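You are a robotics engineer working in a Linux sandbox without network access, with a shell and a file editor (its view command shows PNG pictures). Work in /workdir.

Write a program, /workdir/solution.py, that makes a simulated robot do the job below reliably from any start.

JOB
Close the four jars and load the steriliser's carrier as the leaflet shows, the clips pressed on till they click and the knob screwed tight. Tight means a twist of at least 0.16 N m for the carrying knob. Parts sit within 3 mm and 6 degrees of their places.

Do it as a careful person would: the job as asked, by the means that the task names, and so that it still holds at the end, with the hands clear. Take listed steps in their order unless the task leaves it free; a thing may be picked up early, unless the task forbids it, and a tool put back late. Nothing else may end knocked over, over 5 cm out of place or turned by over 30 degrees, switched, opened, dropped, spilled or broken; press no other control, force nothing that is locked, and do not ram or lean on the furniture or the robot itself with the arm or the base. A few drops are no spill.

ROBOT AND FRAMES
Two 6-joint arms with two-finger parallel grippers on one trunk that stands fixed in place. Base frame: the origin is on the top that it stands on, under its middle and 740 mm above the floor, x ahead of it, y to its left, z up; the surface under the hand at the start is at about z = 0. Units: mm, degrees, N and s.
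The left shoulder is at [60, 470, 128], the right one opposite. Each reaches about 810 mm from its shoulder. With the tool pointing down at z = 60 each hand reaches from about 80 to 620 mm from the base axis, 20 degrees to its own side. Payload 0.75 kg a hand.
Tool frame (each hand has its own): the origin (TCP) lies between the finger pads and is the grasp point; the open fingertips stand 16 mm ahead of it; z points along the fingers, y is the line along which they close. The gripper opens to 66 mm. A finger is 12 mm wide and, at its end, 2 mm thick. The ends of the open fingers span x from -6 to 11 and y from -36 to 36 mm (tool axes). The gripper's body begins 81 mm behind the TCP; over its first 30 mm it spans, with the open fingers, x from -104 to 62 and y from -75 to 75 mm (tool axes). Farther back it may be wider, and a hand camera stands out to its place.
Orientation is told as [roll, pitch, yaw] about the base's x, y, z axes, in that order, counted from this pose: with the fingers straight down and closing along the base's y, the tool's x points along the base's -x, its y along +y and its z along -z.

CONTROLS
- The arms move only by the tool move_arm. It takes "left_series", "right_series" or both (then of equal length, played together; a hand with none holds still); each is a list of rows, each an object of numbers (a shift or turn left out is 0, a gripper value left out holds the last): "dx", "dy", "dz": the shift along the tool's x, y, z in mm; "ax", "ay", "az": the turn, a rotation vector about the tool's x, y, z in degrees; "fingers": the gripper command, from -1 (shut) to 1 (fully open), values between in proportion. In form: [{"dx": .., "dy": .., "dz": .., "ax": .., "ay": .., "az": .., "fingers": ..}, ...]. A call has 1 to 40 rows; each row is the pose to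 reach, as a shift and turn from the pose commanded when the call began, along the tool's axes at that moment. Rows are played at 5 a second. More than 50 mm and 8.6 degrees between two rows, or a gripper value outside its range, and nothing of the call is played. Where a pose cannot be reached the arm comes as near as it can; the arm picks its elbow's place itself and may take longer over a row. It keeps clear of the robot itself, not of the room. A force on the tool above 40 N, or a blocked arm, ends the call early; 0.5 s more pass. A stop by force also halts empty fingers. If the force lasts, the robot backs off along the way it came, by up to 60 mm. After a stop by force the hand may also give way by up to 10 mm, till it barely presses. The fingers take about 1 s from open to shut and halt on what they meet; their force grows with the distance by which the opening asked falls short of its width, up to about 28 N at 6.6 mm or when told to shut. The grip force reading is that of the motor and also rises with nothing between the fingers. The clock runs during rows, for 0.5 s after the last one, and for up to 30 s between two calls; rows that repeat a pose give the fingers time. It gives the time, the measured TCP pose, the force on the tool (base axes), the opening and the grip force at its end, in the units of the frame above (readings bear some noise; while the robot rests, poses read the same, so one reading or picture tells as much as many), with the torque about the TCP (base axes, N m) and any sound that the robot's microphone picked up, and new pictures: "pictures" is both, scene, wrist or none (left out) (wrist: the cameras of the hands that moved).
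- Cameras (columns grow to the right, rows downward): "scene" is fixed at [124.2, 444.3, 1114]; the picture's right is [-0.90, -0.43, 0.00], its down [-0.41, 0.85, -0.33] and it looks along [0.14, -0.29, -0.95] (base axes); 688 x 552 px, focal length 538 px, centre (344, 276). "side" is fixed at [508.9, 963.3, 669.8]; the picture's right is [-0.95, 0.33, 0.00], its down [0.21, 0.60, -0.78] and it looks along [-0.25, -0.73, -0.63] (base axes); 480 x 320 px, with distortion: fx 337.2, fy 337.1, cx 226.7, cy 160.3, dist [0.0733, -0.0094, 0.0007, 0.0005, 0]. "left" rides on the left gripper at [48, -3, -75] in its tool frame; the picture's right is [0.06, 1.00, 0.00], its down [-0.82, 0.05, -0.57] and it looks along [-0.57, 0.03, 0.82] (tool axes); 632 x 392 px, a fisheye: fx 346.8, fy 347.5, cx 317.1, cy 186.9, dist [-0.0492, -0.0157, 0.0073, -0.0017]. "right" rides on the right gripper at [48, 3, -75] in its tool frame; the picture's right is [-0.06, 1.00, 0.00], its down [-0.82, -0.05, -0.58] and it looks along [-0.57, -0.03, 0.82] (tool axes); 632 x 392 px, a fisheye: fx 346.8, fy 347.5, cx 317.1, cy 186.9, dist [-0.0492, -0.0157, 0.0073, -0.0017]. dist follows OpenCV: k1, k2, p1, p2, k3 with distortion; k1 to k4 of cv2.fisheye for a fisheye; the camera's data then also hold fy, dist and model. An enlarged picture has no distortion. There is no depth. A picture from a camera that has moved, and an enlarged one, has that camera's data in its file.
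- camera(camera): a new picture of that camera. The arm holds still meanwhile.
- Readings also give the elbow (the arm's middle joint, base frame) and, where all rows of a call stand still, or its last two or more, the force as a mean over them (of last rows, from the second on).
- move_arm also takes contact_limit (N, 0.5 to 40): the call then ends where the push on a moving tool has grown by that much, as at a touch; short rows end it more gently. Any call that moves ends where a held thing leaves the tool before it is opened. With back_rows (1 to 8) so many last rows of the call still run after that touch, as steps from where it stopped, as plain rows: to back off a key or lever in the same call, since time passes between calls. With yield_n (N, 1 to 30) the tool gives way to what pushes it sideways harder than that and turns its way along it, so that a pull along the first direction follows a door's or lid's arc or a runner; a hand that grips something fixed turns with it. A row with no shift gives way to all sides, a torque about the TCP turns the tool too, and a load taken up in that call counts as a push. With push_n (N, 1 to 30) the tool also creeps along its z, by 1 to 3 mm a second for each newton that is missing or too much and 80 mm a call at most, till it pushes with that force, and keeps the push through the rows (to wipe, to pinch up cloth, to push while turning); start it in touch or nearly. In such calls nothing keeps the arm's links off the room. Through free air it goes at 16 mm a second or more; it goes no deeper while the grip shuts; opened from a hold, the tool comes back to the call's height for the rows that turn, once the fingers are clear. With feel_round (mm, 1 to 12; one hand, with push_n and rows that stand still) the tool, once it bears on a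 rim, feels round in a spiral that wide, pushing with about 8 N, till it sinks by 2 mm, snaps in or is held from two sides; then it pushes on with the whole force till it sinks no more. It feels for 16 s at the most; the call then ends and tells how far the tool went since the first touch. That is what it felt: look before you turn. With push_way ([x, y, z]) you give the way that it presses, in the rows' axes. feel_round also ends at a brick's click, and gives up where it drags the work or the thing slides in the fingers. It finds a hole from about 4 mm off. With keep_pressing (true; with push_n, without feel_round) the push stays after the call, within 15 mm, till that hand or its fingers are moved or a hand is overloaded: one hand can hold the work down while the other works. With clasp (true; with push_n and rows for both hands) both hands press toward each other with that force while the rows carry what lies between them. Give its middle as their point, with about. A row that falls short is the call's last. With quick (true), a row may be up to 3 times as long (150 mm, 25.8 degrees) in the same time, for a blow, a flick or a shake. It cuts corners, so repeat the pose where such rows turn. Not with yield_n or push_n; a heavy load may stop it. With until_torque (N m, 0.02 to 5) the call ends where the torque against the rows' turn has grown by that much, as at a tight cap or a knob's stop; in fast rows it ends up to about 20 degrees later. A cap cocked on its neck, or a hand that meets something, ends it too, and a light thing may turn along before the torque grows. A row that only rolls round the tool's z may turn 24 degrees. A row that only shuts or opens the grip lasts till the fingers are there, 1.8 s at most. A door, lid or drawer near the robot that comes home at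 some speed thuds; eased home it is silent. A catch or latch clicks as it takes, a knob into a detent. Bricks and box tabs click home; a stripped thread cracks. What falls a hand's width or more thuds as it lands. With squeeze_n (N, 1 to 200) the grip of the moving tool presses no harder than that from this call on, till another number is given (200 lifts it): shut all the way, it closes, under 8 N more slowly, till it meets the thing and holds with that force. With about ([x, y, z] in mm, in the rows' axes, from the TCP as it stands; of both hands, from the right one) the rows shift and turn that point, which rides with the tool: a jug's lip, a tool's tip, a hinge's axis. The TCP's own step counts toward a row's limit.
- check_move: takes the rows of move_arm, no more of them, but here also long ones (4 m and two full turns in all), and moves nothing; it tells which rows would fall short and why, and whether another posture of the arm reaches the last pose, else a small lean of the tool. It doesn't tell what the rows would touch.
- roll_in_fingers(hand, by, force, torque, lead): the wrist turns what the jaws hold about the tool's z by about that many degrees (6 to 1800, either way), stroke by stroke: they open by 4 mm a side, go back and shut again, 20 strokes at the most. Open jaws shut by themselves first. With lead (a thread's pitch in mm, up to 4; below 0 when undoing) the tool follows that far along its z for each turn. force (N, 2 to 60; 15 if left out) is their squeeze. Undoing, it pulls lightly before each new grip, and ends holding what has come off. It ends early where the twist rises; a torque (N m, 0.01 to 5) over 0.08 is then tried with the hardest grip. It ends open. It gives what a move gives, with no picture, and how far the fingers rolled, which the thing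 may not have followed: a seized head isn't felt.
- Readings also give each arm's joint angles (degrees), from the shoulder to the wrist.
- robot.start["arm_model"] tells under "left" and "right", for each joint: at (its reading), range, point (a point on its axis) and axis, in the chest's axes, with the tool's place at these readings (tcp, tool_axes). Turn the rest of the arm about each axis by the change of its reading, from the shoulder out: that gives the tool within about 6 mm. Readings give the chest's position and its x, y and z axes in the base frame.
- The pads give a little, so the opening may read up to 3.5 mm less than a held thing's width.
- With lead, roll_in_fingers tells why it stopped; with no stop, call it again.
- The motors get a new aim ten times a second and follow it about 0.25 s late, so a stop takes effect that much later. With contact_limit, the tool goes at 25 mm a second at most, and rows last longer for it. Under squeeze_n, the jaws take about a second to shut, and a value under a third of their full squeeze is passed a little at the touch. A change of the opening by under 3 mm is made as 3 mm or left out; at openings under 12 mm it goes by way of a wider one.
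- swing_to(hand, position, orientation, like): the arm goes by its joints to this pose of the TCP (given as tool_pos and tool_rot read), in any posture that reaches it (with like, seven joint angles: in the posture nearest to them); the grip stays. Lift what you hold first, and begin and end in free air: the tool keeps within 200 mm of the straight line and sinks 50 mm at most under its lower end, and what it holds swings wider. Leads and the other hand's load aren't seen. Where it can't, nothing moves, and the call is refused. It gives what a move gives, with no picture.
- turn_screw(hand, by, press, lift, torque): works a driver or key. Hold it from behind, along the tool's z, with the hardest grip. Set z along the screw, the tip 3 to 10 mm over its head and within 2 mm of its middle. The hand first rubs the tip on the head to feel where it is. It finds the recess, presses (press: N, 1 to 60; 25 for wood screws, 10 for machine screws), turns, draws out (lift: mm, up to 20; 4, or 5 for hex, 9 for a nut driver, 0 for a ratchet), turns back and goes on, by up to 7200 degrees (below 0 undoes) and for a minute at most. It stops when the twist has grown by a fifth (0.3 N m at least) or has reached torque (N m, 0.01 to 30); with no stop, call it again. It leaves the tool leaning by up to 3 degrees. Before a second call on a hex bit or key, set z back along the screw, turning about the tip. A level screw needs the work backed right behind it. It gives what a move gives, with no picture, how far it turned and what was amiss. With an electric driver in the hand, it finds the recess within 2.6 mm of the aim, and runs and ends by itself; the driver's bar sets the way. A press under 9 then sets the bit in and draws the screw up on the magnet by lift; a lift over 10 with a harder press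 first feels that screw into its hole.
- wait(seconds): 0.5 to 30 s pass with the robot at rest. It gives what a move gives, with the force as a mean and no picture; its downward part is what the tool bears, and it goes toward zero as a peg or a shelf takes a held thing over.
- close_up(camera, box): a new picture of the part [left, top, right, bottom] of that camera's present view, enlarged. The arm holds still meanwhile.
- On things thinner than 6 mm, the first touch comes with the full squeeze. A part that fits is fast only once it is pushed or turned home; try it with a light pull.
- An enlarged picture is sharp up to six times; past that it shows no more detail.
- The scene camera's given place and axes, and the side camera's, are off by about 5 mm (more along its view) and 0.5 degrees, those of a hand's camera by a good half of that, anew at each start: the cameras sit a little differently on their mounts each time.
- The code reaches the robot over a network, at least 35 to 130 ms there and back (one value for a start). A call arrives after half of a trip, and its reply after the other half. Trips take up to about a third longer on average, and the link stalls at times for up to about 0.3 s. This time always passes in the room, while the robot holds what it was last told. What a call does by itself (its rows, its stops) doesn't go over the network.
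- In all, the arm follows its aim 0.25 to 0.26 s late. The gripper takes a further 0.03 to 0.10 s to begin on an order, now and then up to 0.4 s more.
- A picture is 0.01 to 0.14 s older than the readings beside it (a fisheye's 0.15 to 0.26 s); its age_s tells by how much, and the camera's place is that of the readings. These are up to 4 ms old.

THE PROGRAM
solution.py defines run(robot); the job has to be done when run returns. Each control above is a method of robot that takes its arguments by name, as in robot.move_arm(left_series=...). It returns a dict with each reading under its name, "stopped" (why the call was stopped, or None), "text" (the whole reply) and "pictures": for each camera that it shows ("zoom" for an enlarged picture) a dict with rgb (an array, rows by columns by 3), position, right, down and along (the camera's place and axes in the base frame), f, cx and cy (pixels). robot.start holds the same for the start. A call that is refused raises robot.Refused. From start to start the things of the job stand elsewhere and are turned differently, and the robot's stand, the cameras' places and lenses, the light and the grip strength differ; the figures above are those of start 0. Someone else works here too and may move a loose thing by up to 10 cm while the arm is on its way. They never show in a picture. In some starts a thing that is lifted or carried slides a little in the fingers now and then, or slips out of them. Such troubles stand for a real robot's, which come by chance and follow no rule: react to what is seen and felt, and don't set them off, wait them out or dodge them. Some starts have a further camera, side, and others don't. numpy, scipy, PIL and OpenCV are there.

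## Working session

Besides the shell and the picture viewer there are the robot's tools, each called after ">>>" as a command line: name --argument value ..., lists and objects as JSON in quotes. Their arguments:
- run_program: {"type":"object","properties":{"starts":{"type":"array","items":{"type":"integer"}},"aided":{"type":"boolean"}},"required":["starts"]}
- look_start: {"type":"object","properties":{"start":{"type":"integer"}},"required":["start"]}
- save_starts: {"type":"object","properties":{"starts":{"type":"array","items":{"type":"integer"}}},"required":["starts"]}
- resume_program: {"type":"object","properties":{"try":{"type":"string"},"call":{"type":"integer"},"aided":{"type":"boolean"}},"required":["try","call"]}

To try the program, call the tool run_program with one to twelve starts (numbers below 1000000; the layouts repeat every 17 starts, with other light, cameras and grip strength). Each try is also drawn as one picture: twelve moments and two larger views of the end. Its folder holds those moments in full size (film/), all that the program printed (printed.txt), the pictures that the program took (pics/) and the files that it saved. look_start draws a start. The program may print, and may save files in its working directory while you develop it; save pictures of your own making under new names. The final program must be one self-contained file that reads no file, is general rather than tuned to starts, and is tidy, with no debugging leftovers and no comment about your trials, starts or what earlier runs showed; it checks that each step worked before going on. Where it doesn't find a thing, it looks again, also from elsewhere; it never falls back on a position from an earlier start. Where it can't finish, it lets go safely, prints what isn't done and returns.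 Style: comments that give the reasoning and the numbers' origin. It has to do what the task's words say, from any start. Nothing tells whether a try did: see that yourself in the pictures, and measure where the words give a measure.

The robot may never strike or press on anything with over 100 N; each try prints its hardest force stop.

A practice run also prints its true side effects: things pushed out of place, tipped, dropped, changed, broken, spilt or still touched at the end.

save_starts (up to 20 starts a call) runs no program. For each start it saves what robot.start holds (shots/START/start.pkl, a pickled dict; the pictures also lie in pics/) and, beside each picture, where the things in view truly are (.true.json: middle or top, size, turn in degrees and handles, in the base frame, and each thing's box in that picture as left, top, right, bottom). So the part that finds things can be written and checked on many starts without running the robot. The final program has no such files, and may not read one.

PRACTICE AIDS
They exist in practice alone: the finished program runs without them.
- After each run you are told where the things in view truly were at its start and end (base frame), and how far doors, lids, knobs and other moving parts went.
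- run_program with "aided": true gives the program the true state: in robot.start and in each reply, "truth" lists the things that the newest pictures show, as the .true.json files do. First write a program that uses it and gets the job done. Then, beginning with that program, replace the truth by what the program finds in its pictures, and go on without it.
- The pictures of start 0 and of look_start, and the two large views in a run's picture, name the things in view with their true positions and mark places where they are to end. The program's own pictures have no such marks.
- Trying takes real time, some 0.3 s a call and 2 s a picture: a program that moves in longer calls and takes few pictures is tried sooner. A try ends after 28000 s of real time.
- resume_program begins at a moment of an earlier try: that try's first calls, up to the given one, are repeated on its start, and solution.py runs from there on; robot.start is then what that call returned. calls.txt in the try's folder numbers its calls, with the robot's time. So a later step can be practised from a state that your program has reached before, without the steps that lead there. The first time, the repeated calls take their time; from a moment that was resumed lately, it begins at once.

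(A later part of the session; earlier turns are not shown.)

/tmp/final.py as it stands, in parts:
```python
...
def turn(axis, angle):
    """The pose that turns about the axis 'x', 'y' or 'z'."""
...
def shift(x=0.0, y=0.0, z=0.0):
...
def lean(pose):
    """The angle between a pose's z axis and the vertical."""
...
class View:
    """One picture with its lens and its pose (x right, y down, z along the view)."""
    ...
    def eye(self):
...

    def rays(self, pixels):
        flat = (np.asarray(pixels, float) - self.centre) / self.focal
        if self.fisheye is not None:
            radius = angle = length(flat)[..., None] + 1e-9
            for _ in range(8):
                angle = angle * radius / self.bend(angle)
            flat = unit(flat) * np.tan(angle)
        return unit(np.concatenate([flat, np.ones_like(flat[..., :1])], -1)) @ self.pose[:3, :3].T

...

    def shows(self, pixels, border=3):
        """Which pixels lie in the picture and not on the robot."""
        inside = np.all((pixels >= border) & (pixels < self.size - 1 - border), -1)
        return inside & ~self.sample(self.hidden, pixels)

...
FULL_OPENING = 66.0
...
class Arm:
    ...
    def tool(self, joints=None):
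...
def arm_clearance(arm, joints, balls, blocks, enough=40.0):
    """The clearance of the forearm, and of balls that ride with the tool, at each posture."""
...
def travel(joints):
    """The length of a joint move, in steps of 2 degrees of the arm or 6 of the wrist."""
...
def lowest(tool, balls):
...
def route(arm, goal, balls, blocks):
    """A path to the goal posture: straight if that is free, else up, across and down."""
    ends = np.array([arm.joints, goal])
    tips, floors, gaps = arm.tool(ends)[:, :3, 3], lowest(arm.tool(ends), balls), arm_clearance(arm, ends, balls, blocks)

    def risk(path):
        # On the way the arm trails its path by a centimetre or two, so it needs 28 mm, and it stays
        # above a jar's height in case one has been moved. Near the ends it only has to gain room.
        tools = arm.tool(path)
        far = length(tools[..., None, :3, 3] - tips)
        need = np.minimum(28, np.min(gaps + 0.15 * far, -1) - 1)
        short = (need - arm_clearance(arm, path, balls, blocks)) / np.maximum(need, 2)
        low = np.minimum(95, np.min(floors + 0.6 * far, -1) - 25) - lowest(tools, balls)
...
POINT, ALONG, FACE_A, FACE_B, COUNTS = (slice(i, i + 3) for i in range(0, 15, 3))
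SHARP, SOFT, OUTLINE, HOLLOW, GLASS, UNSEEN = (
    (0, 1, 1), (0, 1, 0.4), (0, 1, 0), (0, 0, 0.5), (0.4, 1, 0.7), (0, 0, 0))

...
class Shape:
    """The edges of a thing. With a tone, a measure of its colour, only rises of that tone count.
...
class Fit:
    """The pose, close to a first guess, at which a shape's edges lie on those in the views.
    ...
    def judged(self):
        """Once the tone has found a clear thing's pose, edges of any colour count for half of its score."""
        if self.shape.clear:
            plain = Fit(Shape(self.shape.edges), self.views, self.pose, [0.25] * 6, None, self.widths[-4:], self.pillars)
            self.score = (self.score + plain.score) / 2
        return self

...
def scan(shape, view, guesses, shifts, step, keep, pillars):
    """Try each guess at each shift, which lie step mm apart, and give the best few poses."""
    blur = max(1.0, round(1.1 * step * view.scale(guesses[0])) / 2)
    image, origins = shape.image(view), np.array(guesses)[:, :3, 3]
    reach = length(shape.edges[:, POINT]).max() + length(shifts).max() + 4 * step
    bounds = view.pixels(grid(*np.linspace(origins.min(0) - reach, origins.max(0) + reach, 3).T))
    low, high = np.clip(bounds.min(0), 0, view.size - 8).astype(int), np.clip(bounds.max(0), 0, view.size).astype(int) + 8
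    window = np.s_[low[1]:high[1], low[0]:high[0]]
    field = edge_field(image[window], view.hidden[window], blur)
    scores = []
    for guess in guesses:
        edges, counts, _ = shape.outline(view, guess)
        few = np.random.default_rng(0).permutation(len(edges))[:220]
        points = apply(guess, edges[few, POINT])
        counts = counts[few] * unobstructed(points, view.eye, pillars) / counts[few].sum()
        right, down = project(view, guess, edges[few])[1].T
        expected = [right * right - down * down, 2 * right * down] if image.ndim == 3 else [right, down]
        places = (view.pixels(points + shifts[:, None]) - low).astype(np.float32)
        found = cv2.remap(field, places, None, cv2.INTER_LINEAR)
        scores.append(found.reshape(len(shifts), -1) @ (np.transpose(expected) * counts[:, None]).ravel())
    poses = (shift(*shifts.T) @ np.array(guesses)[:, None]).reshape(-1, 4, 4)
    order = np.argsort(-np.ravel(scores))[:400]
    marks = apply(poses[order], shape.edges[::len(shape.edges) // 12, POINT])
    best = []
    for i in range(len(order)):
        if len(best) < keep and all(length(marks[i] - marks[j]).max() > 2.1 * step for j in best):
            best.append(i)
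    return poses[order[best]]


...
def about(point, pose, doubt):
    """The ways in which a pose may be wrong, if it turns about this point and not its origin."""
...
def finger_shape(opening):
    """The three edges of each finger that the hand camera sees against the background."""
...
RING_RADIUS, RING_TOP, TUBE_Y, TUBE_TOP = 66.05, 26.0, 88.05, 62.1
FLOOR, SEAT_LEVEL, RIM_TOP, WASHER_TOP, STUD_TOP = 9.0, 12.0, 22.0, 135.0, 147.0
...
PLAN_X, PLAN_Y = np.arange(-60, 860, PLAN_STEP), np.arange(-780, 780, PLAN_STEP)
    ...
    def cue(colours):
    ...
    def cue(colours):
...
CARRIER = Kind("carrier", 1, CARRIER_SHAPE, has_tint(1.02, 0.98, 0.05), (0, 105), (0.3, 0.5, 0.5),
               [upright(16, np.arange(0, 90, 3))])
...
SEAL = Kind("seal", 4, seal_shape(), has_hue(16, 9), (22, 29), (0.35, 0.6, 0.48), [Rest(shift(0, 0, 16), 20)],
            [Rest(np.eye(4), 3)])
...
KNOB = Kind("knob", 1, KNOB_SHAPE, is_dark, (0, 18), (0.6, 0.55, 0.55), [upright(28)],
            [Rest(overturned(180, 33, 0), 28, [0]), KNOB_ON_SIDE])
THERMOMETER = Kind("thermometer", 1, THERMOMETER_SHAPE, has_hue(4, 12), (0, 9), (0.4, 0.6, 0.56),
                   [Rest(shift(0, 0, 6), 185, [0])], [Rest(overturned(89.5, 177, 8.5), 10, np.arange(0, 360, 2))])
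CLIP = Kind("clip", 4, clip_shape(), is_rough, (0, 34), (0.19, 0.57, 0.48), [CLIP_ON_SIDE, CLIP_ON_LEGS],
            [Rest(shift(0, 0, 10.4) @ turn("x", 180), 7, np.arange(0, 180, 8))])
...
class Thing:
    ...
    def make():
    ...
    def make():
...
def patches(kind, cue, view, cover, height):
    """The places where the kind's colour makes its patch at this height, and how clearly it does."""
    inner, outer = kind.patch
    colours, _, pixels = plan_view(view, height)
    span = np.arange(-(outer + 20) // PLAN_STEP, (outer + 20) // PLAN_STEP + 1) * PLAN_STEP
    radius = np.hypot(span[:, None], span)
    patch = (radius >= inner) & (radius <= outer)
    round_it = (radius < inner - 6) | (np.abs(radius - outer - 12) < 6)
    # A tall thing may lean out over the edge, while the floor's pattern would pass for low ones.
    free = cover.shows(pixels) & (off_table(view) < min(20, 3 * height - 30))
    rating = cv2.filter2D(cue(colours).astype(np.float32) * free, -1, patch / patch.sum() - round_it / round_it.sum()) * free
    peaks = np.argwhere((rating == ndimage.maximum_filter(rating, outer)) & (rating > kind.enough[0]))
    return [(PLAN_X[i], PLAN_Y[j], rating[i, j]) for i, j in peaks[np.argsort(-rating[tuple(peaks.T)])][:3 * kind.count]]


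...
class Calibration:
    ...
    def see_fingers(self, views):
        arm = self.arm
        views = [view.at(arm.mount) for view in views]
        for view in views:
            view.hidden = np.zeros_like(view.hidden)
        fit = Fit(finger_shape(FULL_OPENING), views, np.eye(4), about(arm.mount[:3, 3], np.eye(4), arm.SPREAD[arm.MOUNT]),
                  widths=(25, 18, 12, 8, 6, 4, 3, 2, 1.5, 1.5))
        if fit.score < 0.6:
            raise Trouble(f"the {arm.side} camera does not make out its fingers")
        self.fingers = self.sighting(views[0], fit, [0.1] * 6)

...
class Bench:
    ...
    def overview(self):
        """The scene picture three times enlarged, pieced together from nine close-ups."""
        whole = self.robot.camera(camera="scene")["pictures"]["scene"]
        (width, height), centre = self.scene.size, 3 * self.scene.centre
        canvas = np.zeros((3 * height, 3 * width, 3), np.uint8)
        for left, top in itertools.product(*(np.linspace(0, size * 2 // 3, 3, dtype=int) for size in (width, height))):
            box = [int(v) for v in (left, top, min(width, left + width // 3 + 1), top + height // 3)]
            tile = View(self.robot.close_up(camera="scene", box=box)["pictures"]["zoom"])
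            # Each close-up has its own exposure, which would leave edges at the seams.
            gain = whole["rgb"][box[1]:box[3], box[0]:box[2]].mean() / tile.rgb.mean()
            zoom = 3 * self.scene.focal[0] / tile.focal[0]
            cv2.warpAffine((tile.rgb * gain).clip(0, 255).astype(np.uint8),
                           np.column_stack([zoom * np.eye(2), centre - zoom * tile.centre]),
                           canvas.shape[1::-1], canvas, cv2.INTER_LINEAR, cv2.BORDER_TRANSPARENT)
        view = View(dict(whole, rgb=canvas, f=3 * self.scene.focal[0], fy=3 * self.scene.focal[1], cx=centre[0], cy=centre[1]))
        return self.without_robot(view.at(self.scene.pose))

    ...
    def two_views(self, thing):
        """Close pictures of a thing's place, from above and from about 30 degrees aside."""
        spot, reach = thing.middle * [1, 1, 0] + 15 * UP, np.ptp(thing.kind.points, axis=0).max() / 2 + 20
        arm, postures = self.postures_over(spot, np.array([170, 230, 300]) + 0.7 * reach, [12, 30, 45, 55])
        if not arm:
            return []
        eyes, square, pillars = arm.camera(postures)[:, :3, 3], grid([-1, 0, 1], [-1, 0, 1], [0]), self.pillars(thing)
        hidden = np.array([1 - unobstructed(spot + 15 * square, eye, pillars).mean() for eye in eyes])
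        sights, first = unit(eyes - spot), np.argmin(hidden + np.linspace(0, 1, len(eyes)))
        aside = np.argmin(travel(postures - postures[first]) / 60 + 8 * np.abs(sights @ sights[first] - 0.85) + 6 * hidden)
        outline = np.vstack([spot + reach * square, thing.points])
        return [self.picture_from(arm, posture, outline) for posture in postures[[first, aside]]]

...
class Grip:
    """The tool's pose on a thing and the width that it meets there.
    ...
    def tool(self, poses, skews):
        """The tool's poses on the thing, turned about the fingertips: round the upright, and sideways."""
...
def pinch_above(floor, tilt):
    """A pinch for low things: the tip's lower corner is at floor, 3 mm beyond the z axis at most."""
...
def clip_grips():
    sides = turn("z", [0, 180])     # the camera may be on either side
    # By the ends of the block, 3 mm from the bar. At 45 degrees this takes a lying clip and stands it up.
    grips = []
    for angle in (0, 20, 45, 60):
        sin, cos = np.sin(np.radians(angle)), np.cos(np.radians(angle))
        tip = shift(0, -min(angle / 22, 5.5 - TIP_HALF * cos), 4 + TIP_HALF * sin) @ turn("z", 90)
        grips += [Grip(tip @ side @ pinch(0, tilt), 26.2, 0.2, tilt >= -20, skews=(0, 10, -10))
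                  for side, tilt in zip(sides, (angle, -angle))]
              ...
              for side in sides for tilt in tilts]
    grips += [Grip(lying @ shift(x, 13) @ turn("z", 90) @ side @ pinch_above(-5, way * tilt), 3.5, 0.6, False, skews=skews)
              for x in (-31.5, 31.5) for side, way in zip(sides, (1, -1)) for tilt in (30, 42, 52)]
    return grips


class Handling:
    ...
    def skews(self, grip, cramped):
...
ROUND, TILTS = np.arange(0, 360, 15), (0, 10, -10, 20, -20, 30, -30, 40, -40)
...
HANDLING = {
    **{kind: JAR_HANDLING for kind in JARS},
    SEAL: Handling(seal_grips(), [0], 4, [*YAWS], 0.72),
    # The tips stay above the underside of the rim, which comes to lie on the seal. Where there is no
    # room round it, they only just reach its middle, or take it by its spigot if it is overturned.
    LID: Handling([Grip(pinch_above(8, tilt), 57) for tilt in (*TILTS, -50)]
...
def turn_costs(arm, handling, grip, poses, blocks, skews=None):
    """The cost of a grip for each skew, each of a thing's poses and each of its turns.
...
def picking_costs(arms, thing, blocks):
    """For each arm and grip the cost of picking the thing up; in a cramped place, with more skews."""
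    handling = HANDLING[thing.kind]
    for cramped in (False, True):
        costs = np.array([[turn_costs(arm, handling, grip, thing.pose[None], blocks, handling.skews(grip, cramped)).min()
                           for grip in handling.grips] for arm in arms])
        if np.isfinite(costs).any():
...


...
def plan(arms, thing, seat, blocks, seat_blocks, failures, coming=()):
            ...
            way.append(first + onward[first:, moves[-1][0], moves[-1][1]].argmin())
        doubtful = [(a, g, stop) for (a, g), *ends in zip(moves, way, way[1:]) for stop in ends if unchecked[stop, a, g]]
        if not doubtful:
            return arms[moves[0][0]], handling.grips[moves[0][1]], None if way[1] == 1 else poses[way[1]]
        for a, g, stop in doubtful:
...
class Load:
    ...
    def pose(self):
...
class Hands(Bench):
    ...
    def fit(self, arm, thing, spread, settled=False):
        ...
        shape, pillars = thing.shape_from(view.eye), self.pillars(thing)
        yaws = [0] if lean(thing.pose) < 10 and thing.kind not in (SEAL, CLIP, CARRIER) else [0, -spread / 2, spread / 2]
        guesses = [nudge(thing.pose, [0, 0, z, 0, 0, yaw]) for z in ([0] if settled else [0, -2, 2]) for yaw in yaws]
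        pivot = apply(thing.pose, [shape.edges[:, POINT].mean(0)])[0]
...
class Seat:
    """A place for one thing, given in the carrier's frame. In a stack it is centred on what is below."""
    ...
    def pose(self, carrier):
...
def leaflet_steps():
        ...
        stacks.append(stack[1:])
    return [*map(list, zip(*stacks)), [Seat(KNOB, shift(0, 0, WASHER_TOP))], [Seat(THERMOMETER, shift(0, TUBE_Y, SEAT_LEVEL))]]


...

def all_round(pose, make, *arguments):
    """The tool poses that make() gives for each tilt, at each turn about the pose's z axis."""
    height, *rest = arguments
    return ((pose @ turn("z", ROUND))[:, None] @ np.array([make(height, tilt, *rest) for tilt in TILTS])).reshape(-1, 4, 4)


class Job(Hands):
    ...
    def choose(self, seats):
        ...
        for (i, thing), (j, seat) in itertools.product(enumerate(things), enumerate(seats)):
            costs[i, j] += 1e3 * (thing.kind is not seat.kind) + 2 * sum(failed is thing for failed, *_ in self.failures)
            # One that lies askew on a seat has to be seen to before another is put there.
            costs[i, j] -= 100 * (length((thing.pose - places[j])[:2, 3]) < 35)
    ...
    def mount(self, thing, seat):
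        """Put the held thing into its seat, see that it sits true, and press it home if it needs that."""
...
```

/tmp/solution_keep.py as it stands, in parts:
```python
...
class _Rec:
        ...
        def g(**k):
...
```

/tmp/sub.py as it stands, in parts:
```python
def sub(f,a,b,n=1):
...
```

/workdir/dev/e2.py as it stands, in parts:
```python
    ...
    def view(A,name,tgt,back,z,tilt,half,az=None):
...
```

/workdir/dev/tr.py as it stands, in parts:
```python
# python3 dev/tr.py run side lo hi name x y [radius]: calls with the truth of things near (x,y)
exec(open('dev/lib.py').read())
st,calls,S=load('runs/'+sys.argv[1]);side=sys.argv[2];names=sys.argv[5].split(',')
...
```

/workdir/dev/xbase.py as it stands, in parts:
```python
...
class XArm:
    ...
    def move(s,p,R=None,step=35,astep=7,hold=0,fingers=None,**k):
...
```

```bash
cd /workdir && python3 - <<'EOF'
exec(open('dev/sub.py').read())
s=open('src/b_camera.py').read()
old=s[s.index('    def rays(self'):s.index('    def shows(self')]
open('dev/lib.py','a').write('\nclass _V:\n'+old+'View.rays,View.on_level=_V.rays,_V.on_level\n')
sub('b_camera.py',old,'')
sub('e_edges.py','''SHARP, SOFT, OUTLINE, HOLLOW, GLASS, UNSEEN = (
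    (0, 1, 1), (0, 1, 0.4), (0, 1, 0), (0, 0, 0.5), (0.4, 1, 0.7), (0, 0, 0))''','SHARP, SOFT, OUTLINE, HOLLOW, UNSEEN = (0, 1, 1), (0, 1, 0.4), (0, 1, 0), (0, 0, 0.5), (0, 0, 0)')
sub('d_room.py','''    tips, floors, gaps = arm.tool(ends)[:, :3, 3], lowest(arm.tool(ends), balls), arm_clearance(arm, ends, balls, blocks)
''','''    tips, floors = arm.tool(ends)[:, :3, 3], lowest(arm.tool(ends), balls)
    gaps = arm_clearance(arm, ends, balls, blocks)
''')
sub('e_edges.py','''            plain = Fit(Shape(self.shape.edges), self.views, self.pose, [0.25] * 6, None, self.widths[-4:], self.pillars)
''','''            plain = Fit(Shape(self.shape.edges), self.views, self.pose, [0.25] * 6,
                        widths=self.widths[-4:], pillars=self.pillars)
''')
sub('e_edges.py','''    low, high = np.clip(bounds.min(0), 0, view.size - 8).astype(int), np.clip(bounds.max(0), 0, view.size).astype(int) + 8
''','''    low = np.clip(bounds.min(0), 0, view.size - 8).astype(int)
    high = np.clip(bounds.max(0), 0, view.size).astype(int) + 8
''')
sub('g_find.py','''    rating = cv2.filter2D(cue(colours).astype(np.float32) * free, -1, patch / patch.sum() - round_it / round_it.sum()) * free
''','''    kernel = patch / patch.sum() - round_it / round_it.sum()
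    rating = cv2.filter2D(cue(colours).astype(np.float32) * free, -1, kernel) * free
''')
sub('g_find.py','''    return [(PLAN_X[i], PLAN_Y[j], rating[i, j]) for i, j in peaks[np.argsort(-rating[tuple(peaks.T)])][:3 * kind.count]]
''','''    clearest = peaks[np.argsort(-rating[tuple(peaks.T)])][:3 * kind.count]
    return [(PLAN_X[i], PLAN_Y[j], rating[i, j]) for i, j in clearest]
''')
sub('h_bench.py','''        fit = Fit(finger_shape(FULL_OPENING), views, np.eye(4), about(arm.mount[:3, 3], np.eye(4), arm.SPREAD[arm.MOUNT]),
                  widths=(25, 18, 12, 8, 6, 4, 3, 2, 1.5, 1.5))
''','''        doubt = about(arm.mount[:3, 3], np.eye(4), arm.SPREAD[arm.MOUNT])
        fit = Fit(finger_shape(FULL_OPENING), views, np.eye(4), doubt, widths=(25, 18, 12, 8, 6, 4, 3, 2, 1.5, 1.5))
''')
sub('h_bench.py','''        view = View(dict(whole, rgb=canvas, f=3 * self.scene.focal[0], fy=3 * self.scene.focal[1], cx=centre[0], cy=centre[1]))
''','''        view = View(dict(whole, rgb=canvas))
        view.focal, view.centre = 3 * self.scene.focal, centre
''')
sub('h_bench.py','''        aside = np.argmin(travel(postures - postures[first]) / 60 + 8 * np.abs(sights @ sights[first] - 0.85) + 6 * hidden)
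''','''        apart = np.abs(sights @ sights[first] - np.cos(np.radians(32)))
        aside = np.argmin(travel(postures - postures[first]) / 60 + 8 * apart + 6 * hidden)
''')
sub('i_plan.py','''    grips += [Grip(lying @ shift(x, 13) @ turn("z", 90) @ side @ pinch_above(-5, way * tilt), 3.5, 0.6, False, skews=skews)
              for x in (-31.5, 31.5) for side, way in zip(sides, (1, -1)) for tilt in (30, 42, 52)]
''','''    legs = lying @ shift([-31.5, 31.5], 13) @ turn("z", 90)
    grips += [Grip(leg @ side @ pinch_above(-5, way * tilt), 3.5, 0.6, False, skews=skews)
              for leg in legs for side, way in zip(sides, (1, -1)) for tilt in (30, 42, 52)]
''')
sub('i_plan.py','''    handling = HANDLING[thing.kind]
    for cramped in (False, True):
        costs = np.array([[turn_costs(arm, handling, grip, thing.pose[None], blocks, handling.skews(grip, cramped)).min()
''','''    handling, poses = HANDLING[thing.kind], thing.pose[None]
    for cramped in (False, True):
        costs = np.array([[turn_costs(arm, handling, grip, poses, blocks, handling.skews(grip, cramped)).min()
''')
sub('i_plan.py','''        doubtful = [(a, g, stop) for (a, g), *ends in zip(moves, way, way[1:]) for stop in ends if unchecked[stop, a, g]]
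''','''        doubtful = [(a, g, stop) for (a, g), *ends in zip(moves, way, way[1:])
                    for stop in ends if unchecked[stop, a, g]]
''')
sub('j_hands.py','''        yaws = [0] if lean(thing.pose) < 10 and thing.kind not in (SEAL, CLIP, CARRIER) else [0, -spread / 2, spread / 2]
''','''        turn_shows = lean(thing.pose) > 10 or thing.kind in (SEAL, CLIP, CARRIER)
        yaws = [0, -spread / 2, spread / 2] if turn_shows else [0]
''')
sub('k_job.py','''    return [*map(list, zip(*stacks)), [Seat(KNOB, shift(0, 0, WASHER_TOP))], [Seat(THERMOMETER, shift(0, TUBE_Y, SEAT_LEVEL))]]
''','''    knob, thermometer = Seat(KNOB, shift(0, 0, WASHER_TOP)), Seat(THERMOMETER, shift(0, TUBE_Y, SEAT_LEVEL))
    return [*map(list, zip(*stacks)), [knob], [thermometer]]
''')
sub('k_job.py','''    height, *rest = arguments
    return ((pose @ turn("z", ROUND))[:, None] @ np.array([make(height, tilt, *rest) for tilt in TILTS])).reshape(-1, 4, 4)
''','''    tilted = np.array([make(height, tilt, *rest) for tilt in TILTS])
    return ((pose @ turn("z", ROUND))[:, None] @ tilted).reshape(-1, 4, 4)
''')
sub('k_job.py','def all_round(pose, make, *arguments):','def all_round(pose, make, height, *rest):')
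sub('k_job.py','''            costs[i, j] += 1e3 * (thing.kind is not seat.kind) + 2 * sum(failed is thing for failed, *_ in self.failures)
''','''            costs[i, j] += 1e3 * (thing.kind is not seat.kind) + 2 * [move[0] for move in self.failures].count(thing)
''')
EOF
python3 final.py /tmp/final.py; ./mk.sh; python3 - <<'EOF'
exec(open('/workdir/dev/lib.py').read())
new=[g.pose for g in HANDLING[CLIP].grips]
ns={}
exec(''.join(open(f).read() for f in sorted(glob.glob('/tmp/src_ctx20_start/[a-z]_*.py'))),ns)
print(np.abs(np.array(new)-[g.pose for g in ns['HANDLING'][ns['CLIP']].grips]).max())
EOF
```

```text
/tmp/final.py 2806 lines; longest 120 ; over 120: 0
undefined: []
unused: []
suspicious: []
0.0
```

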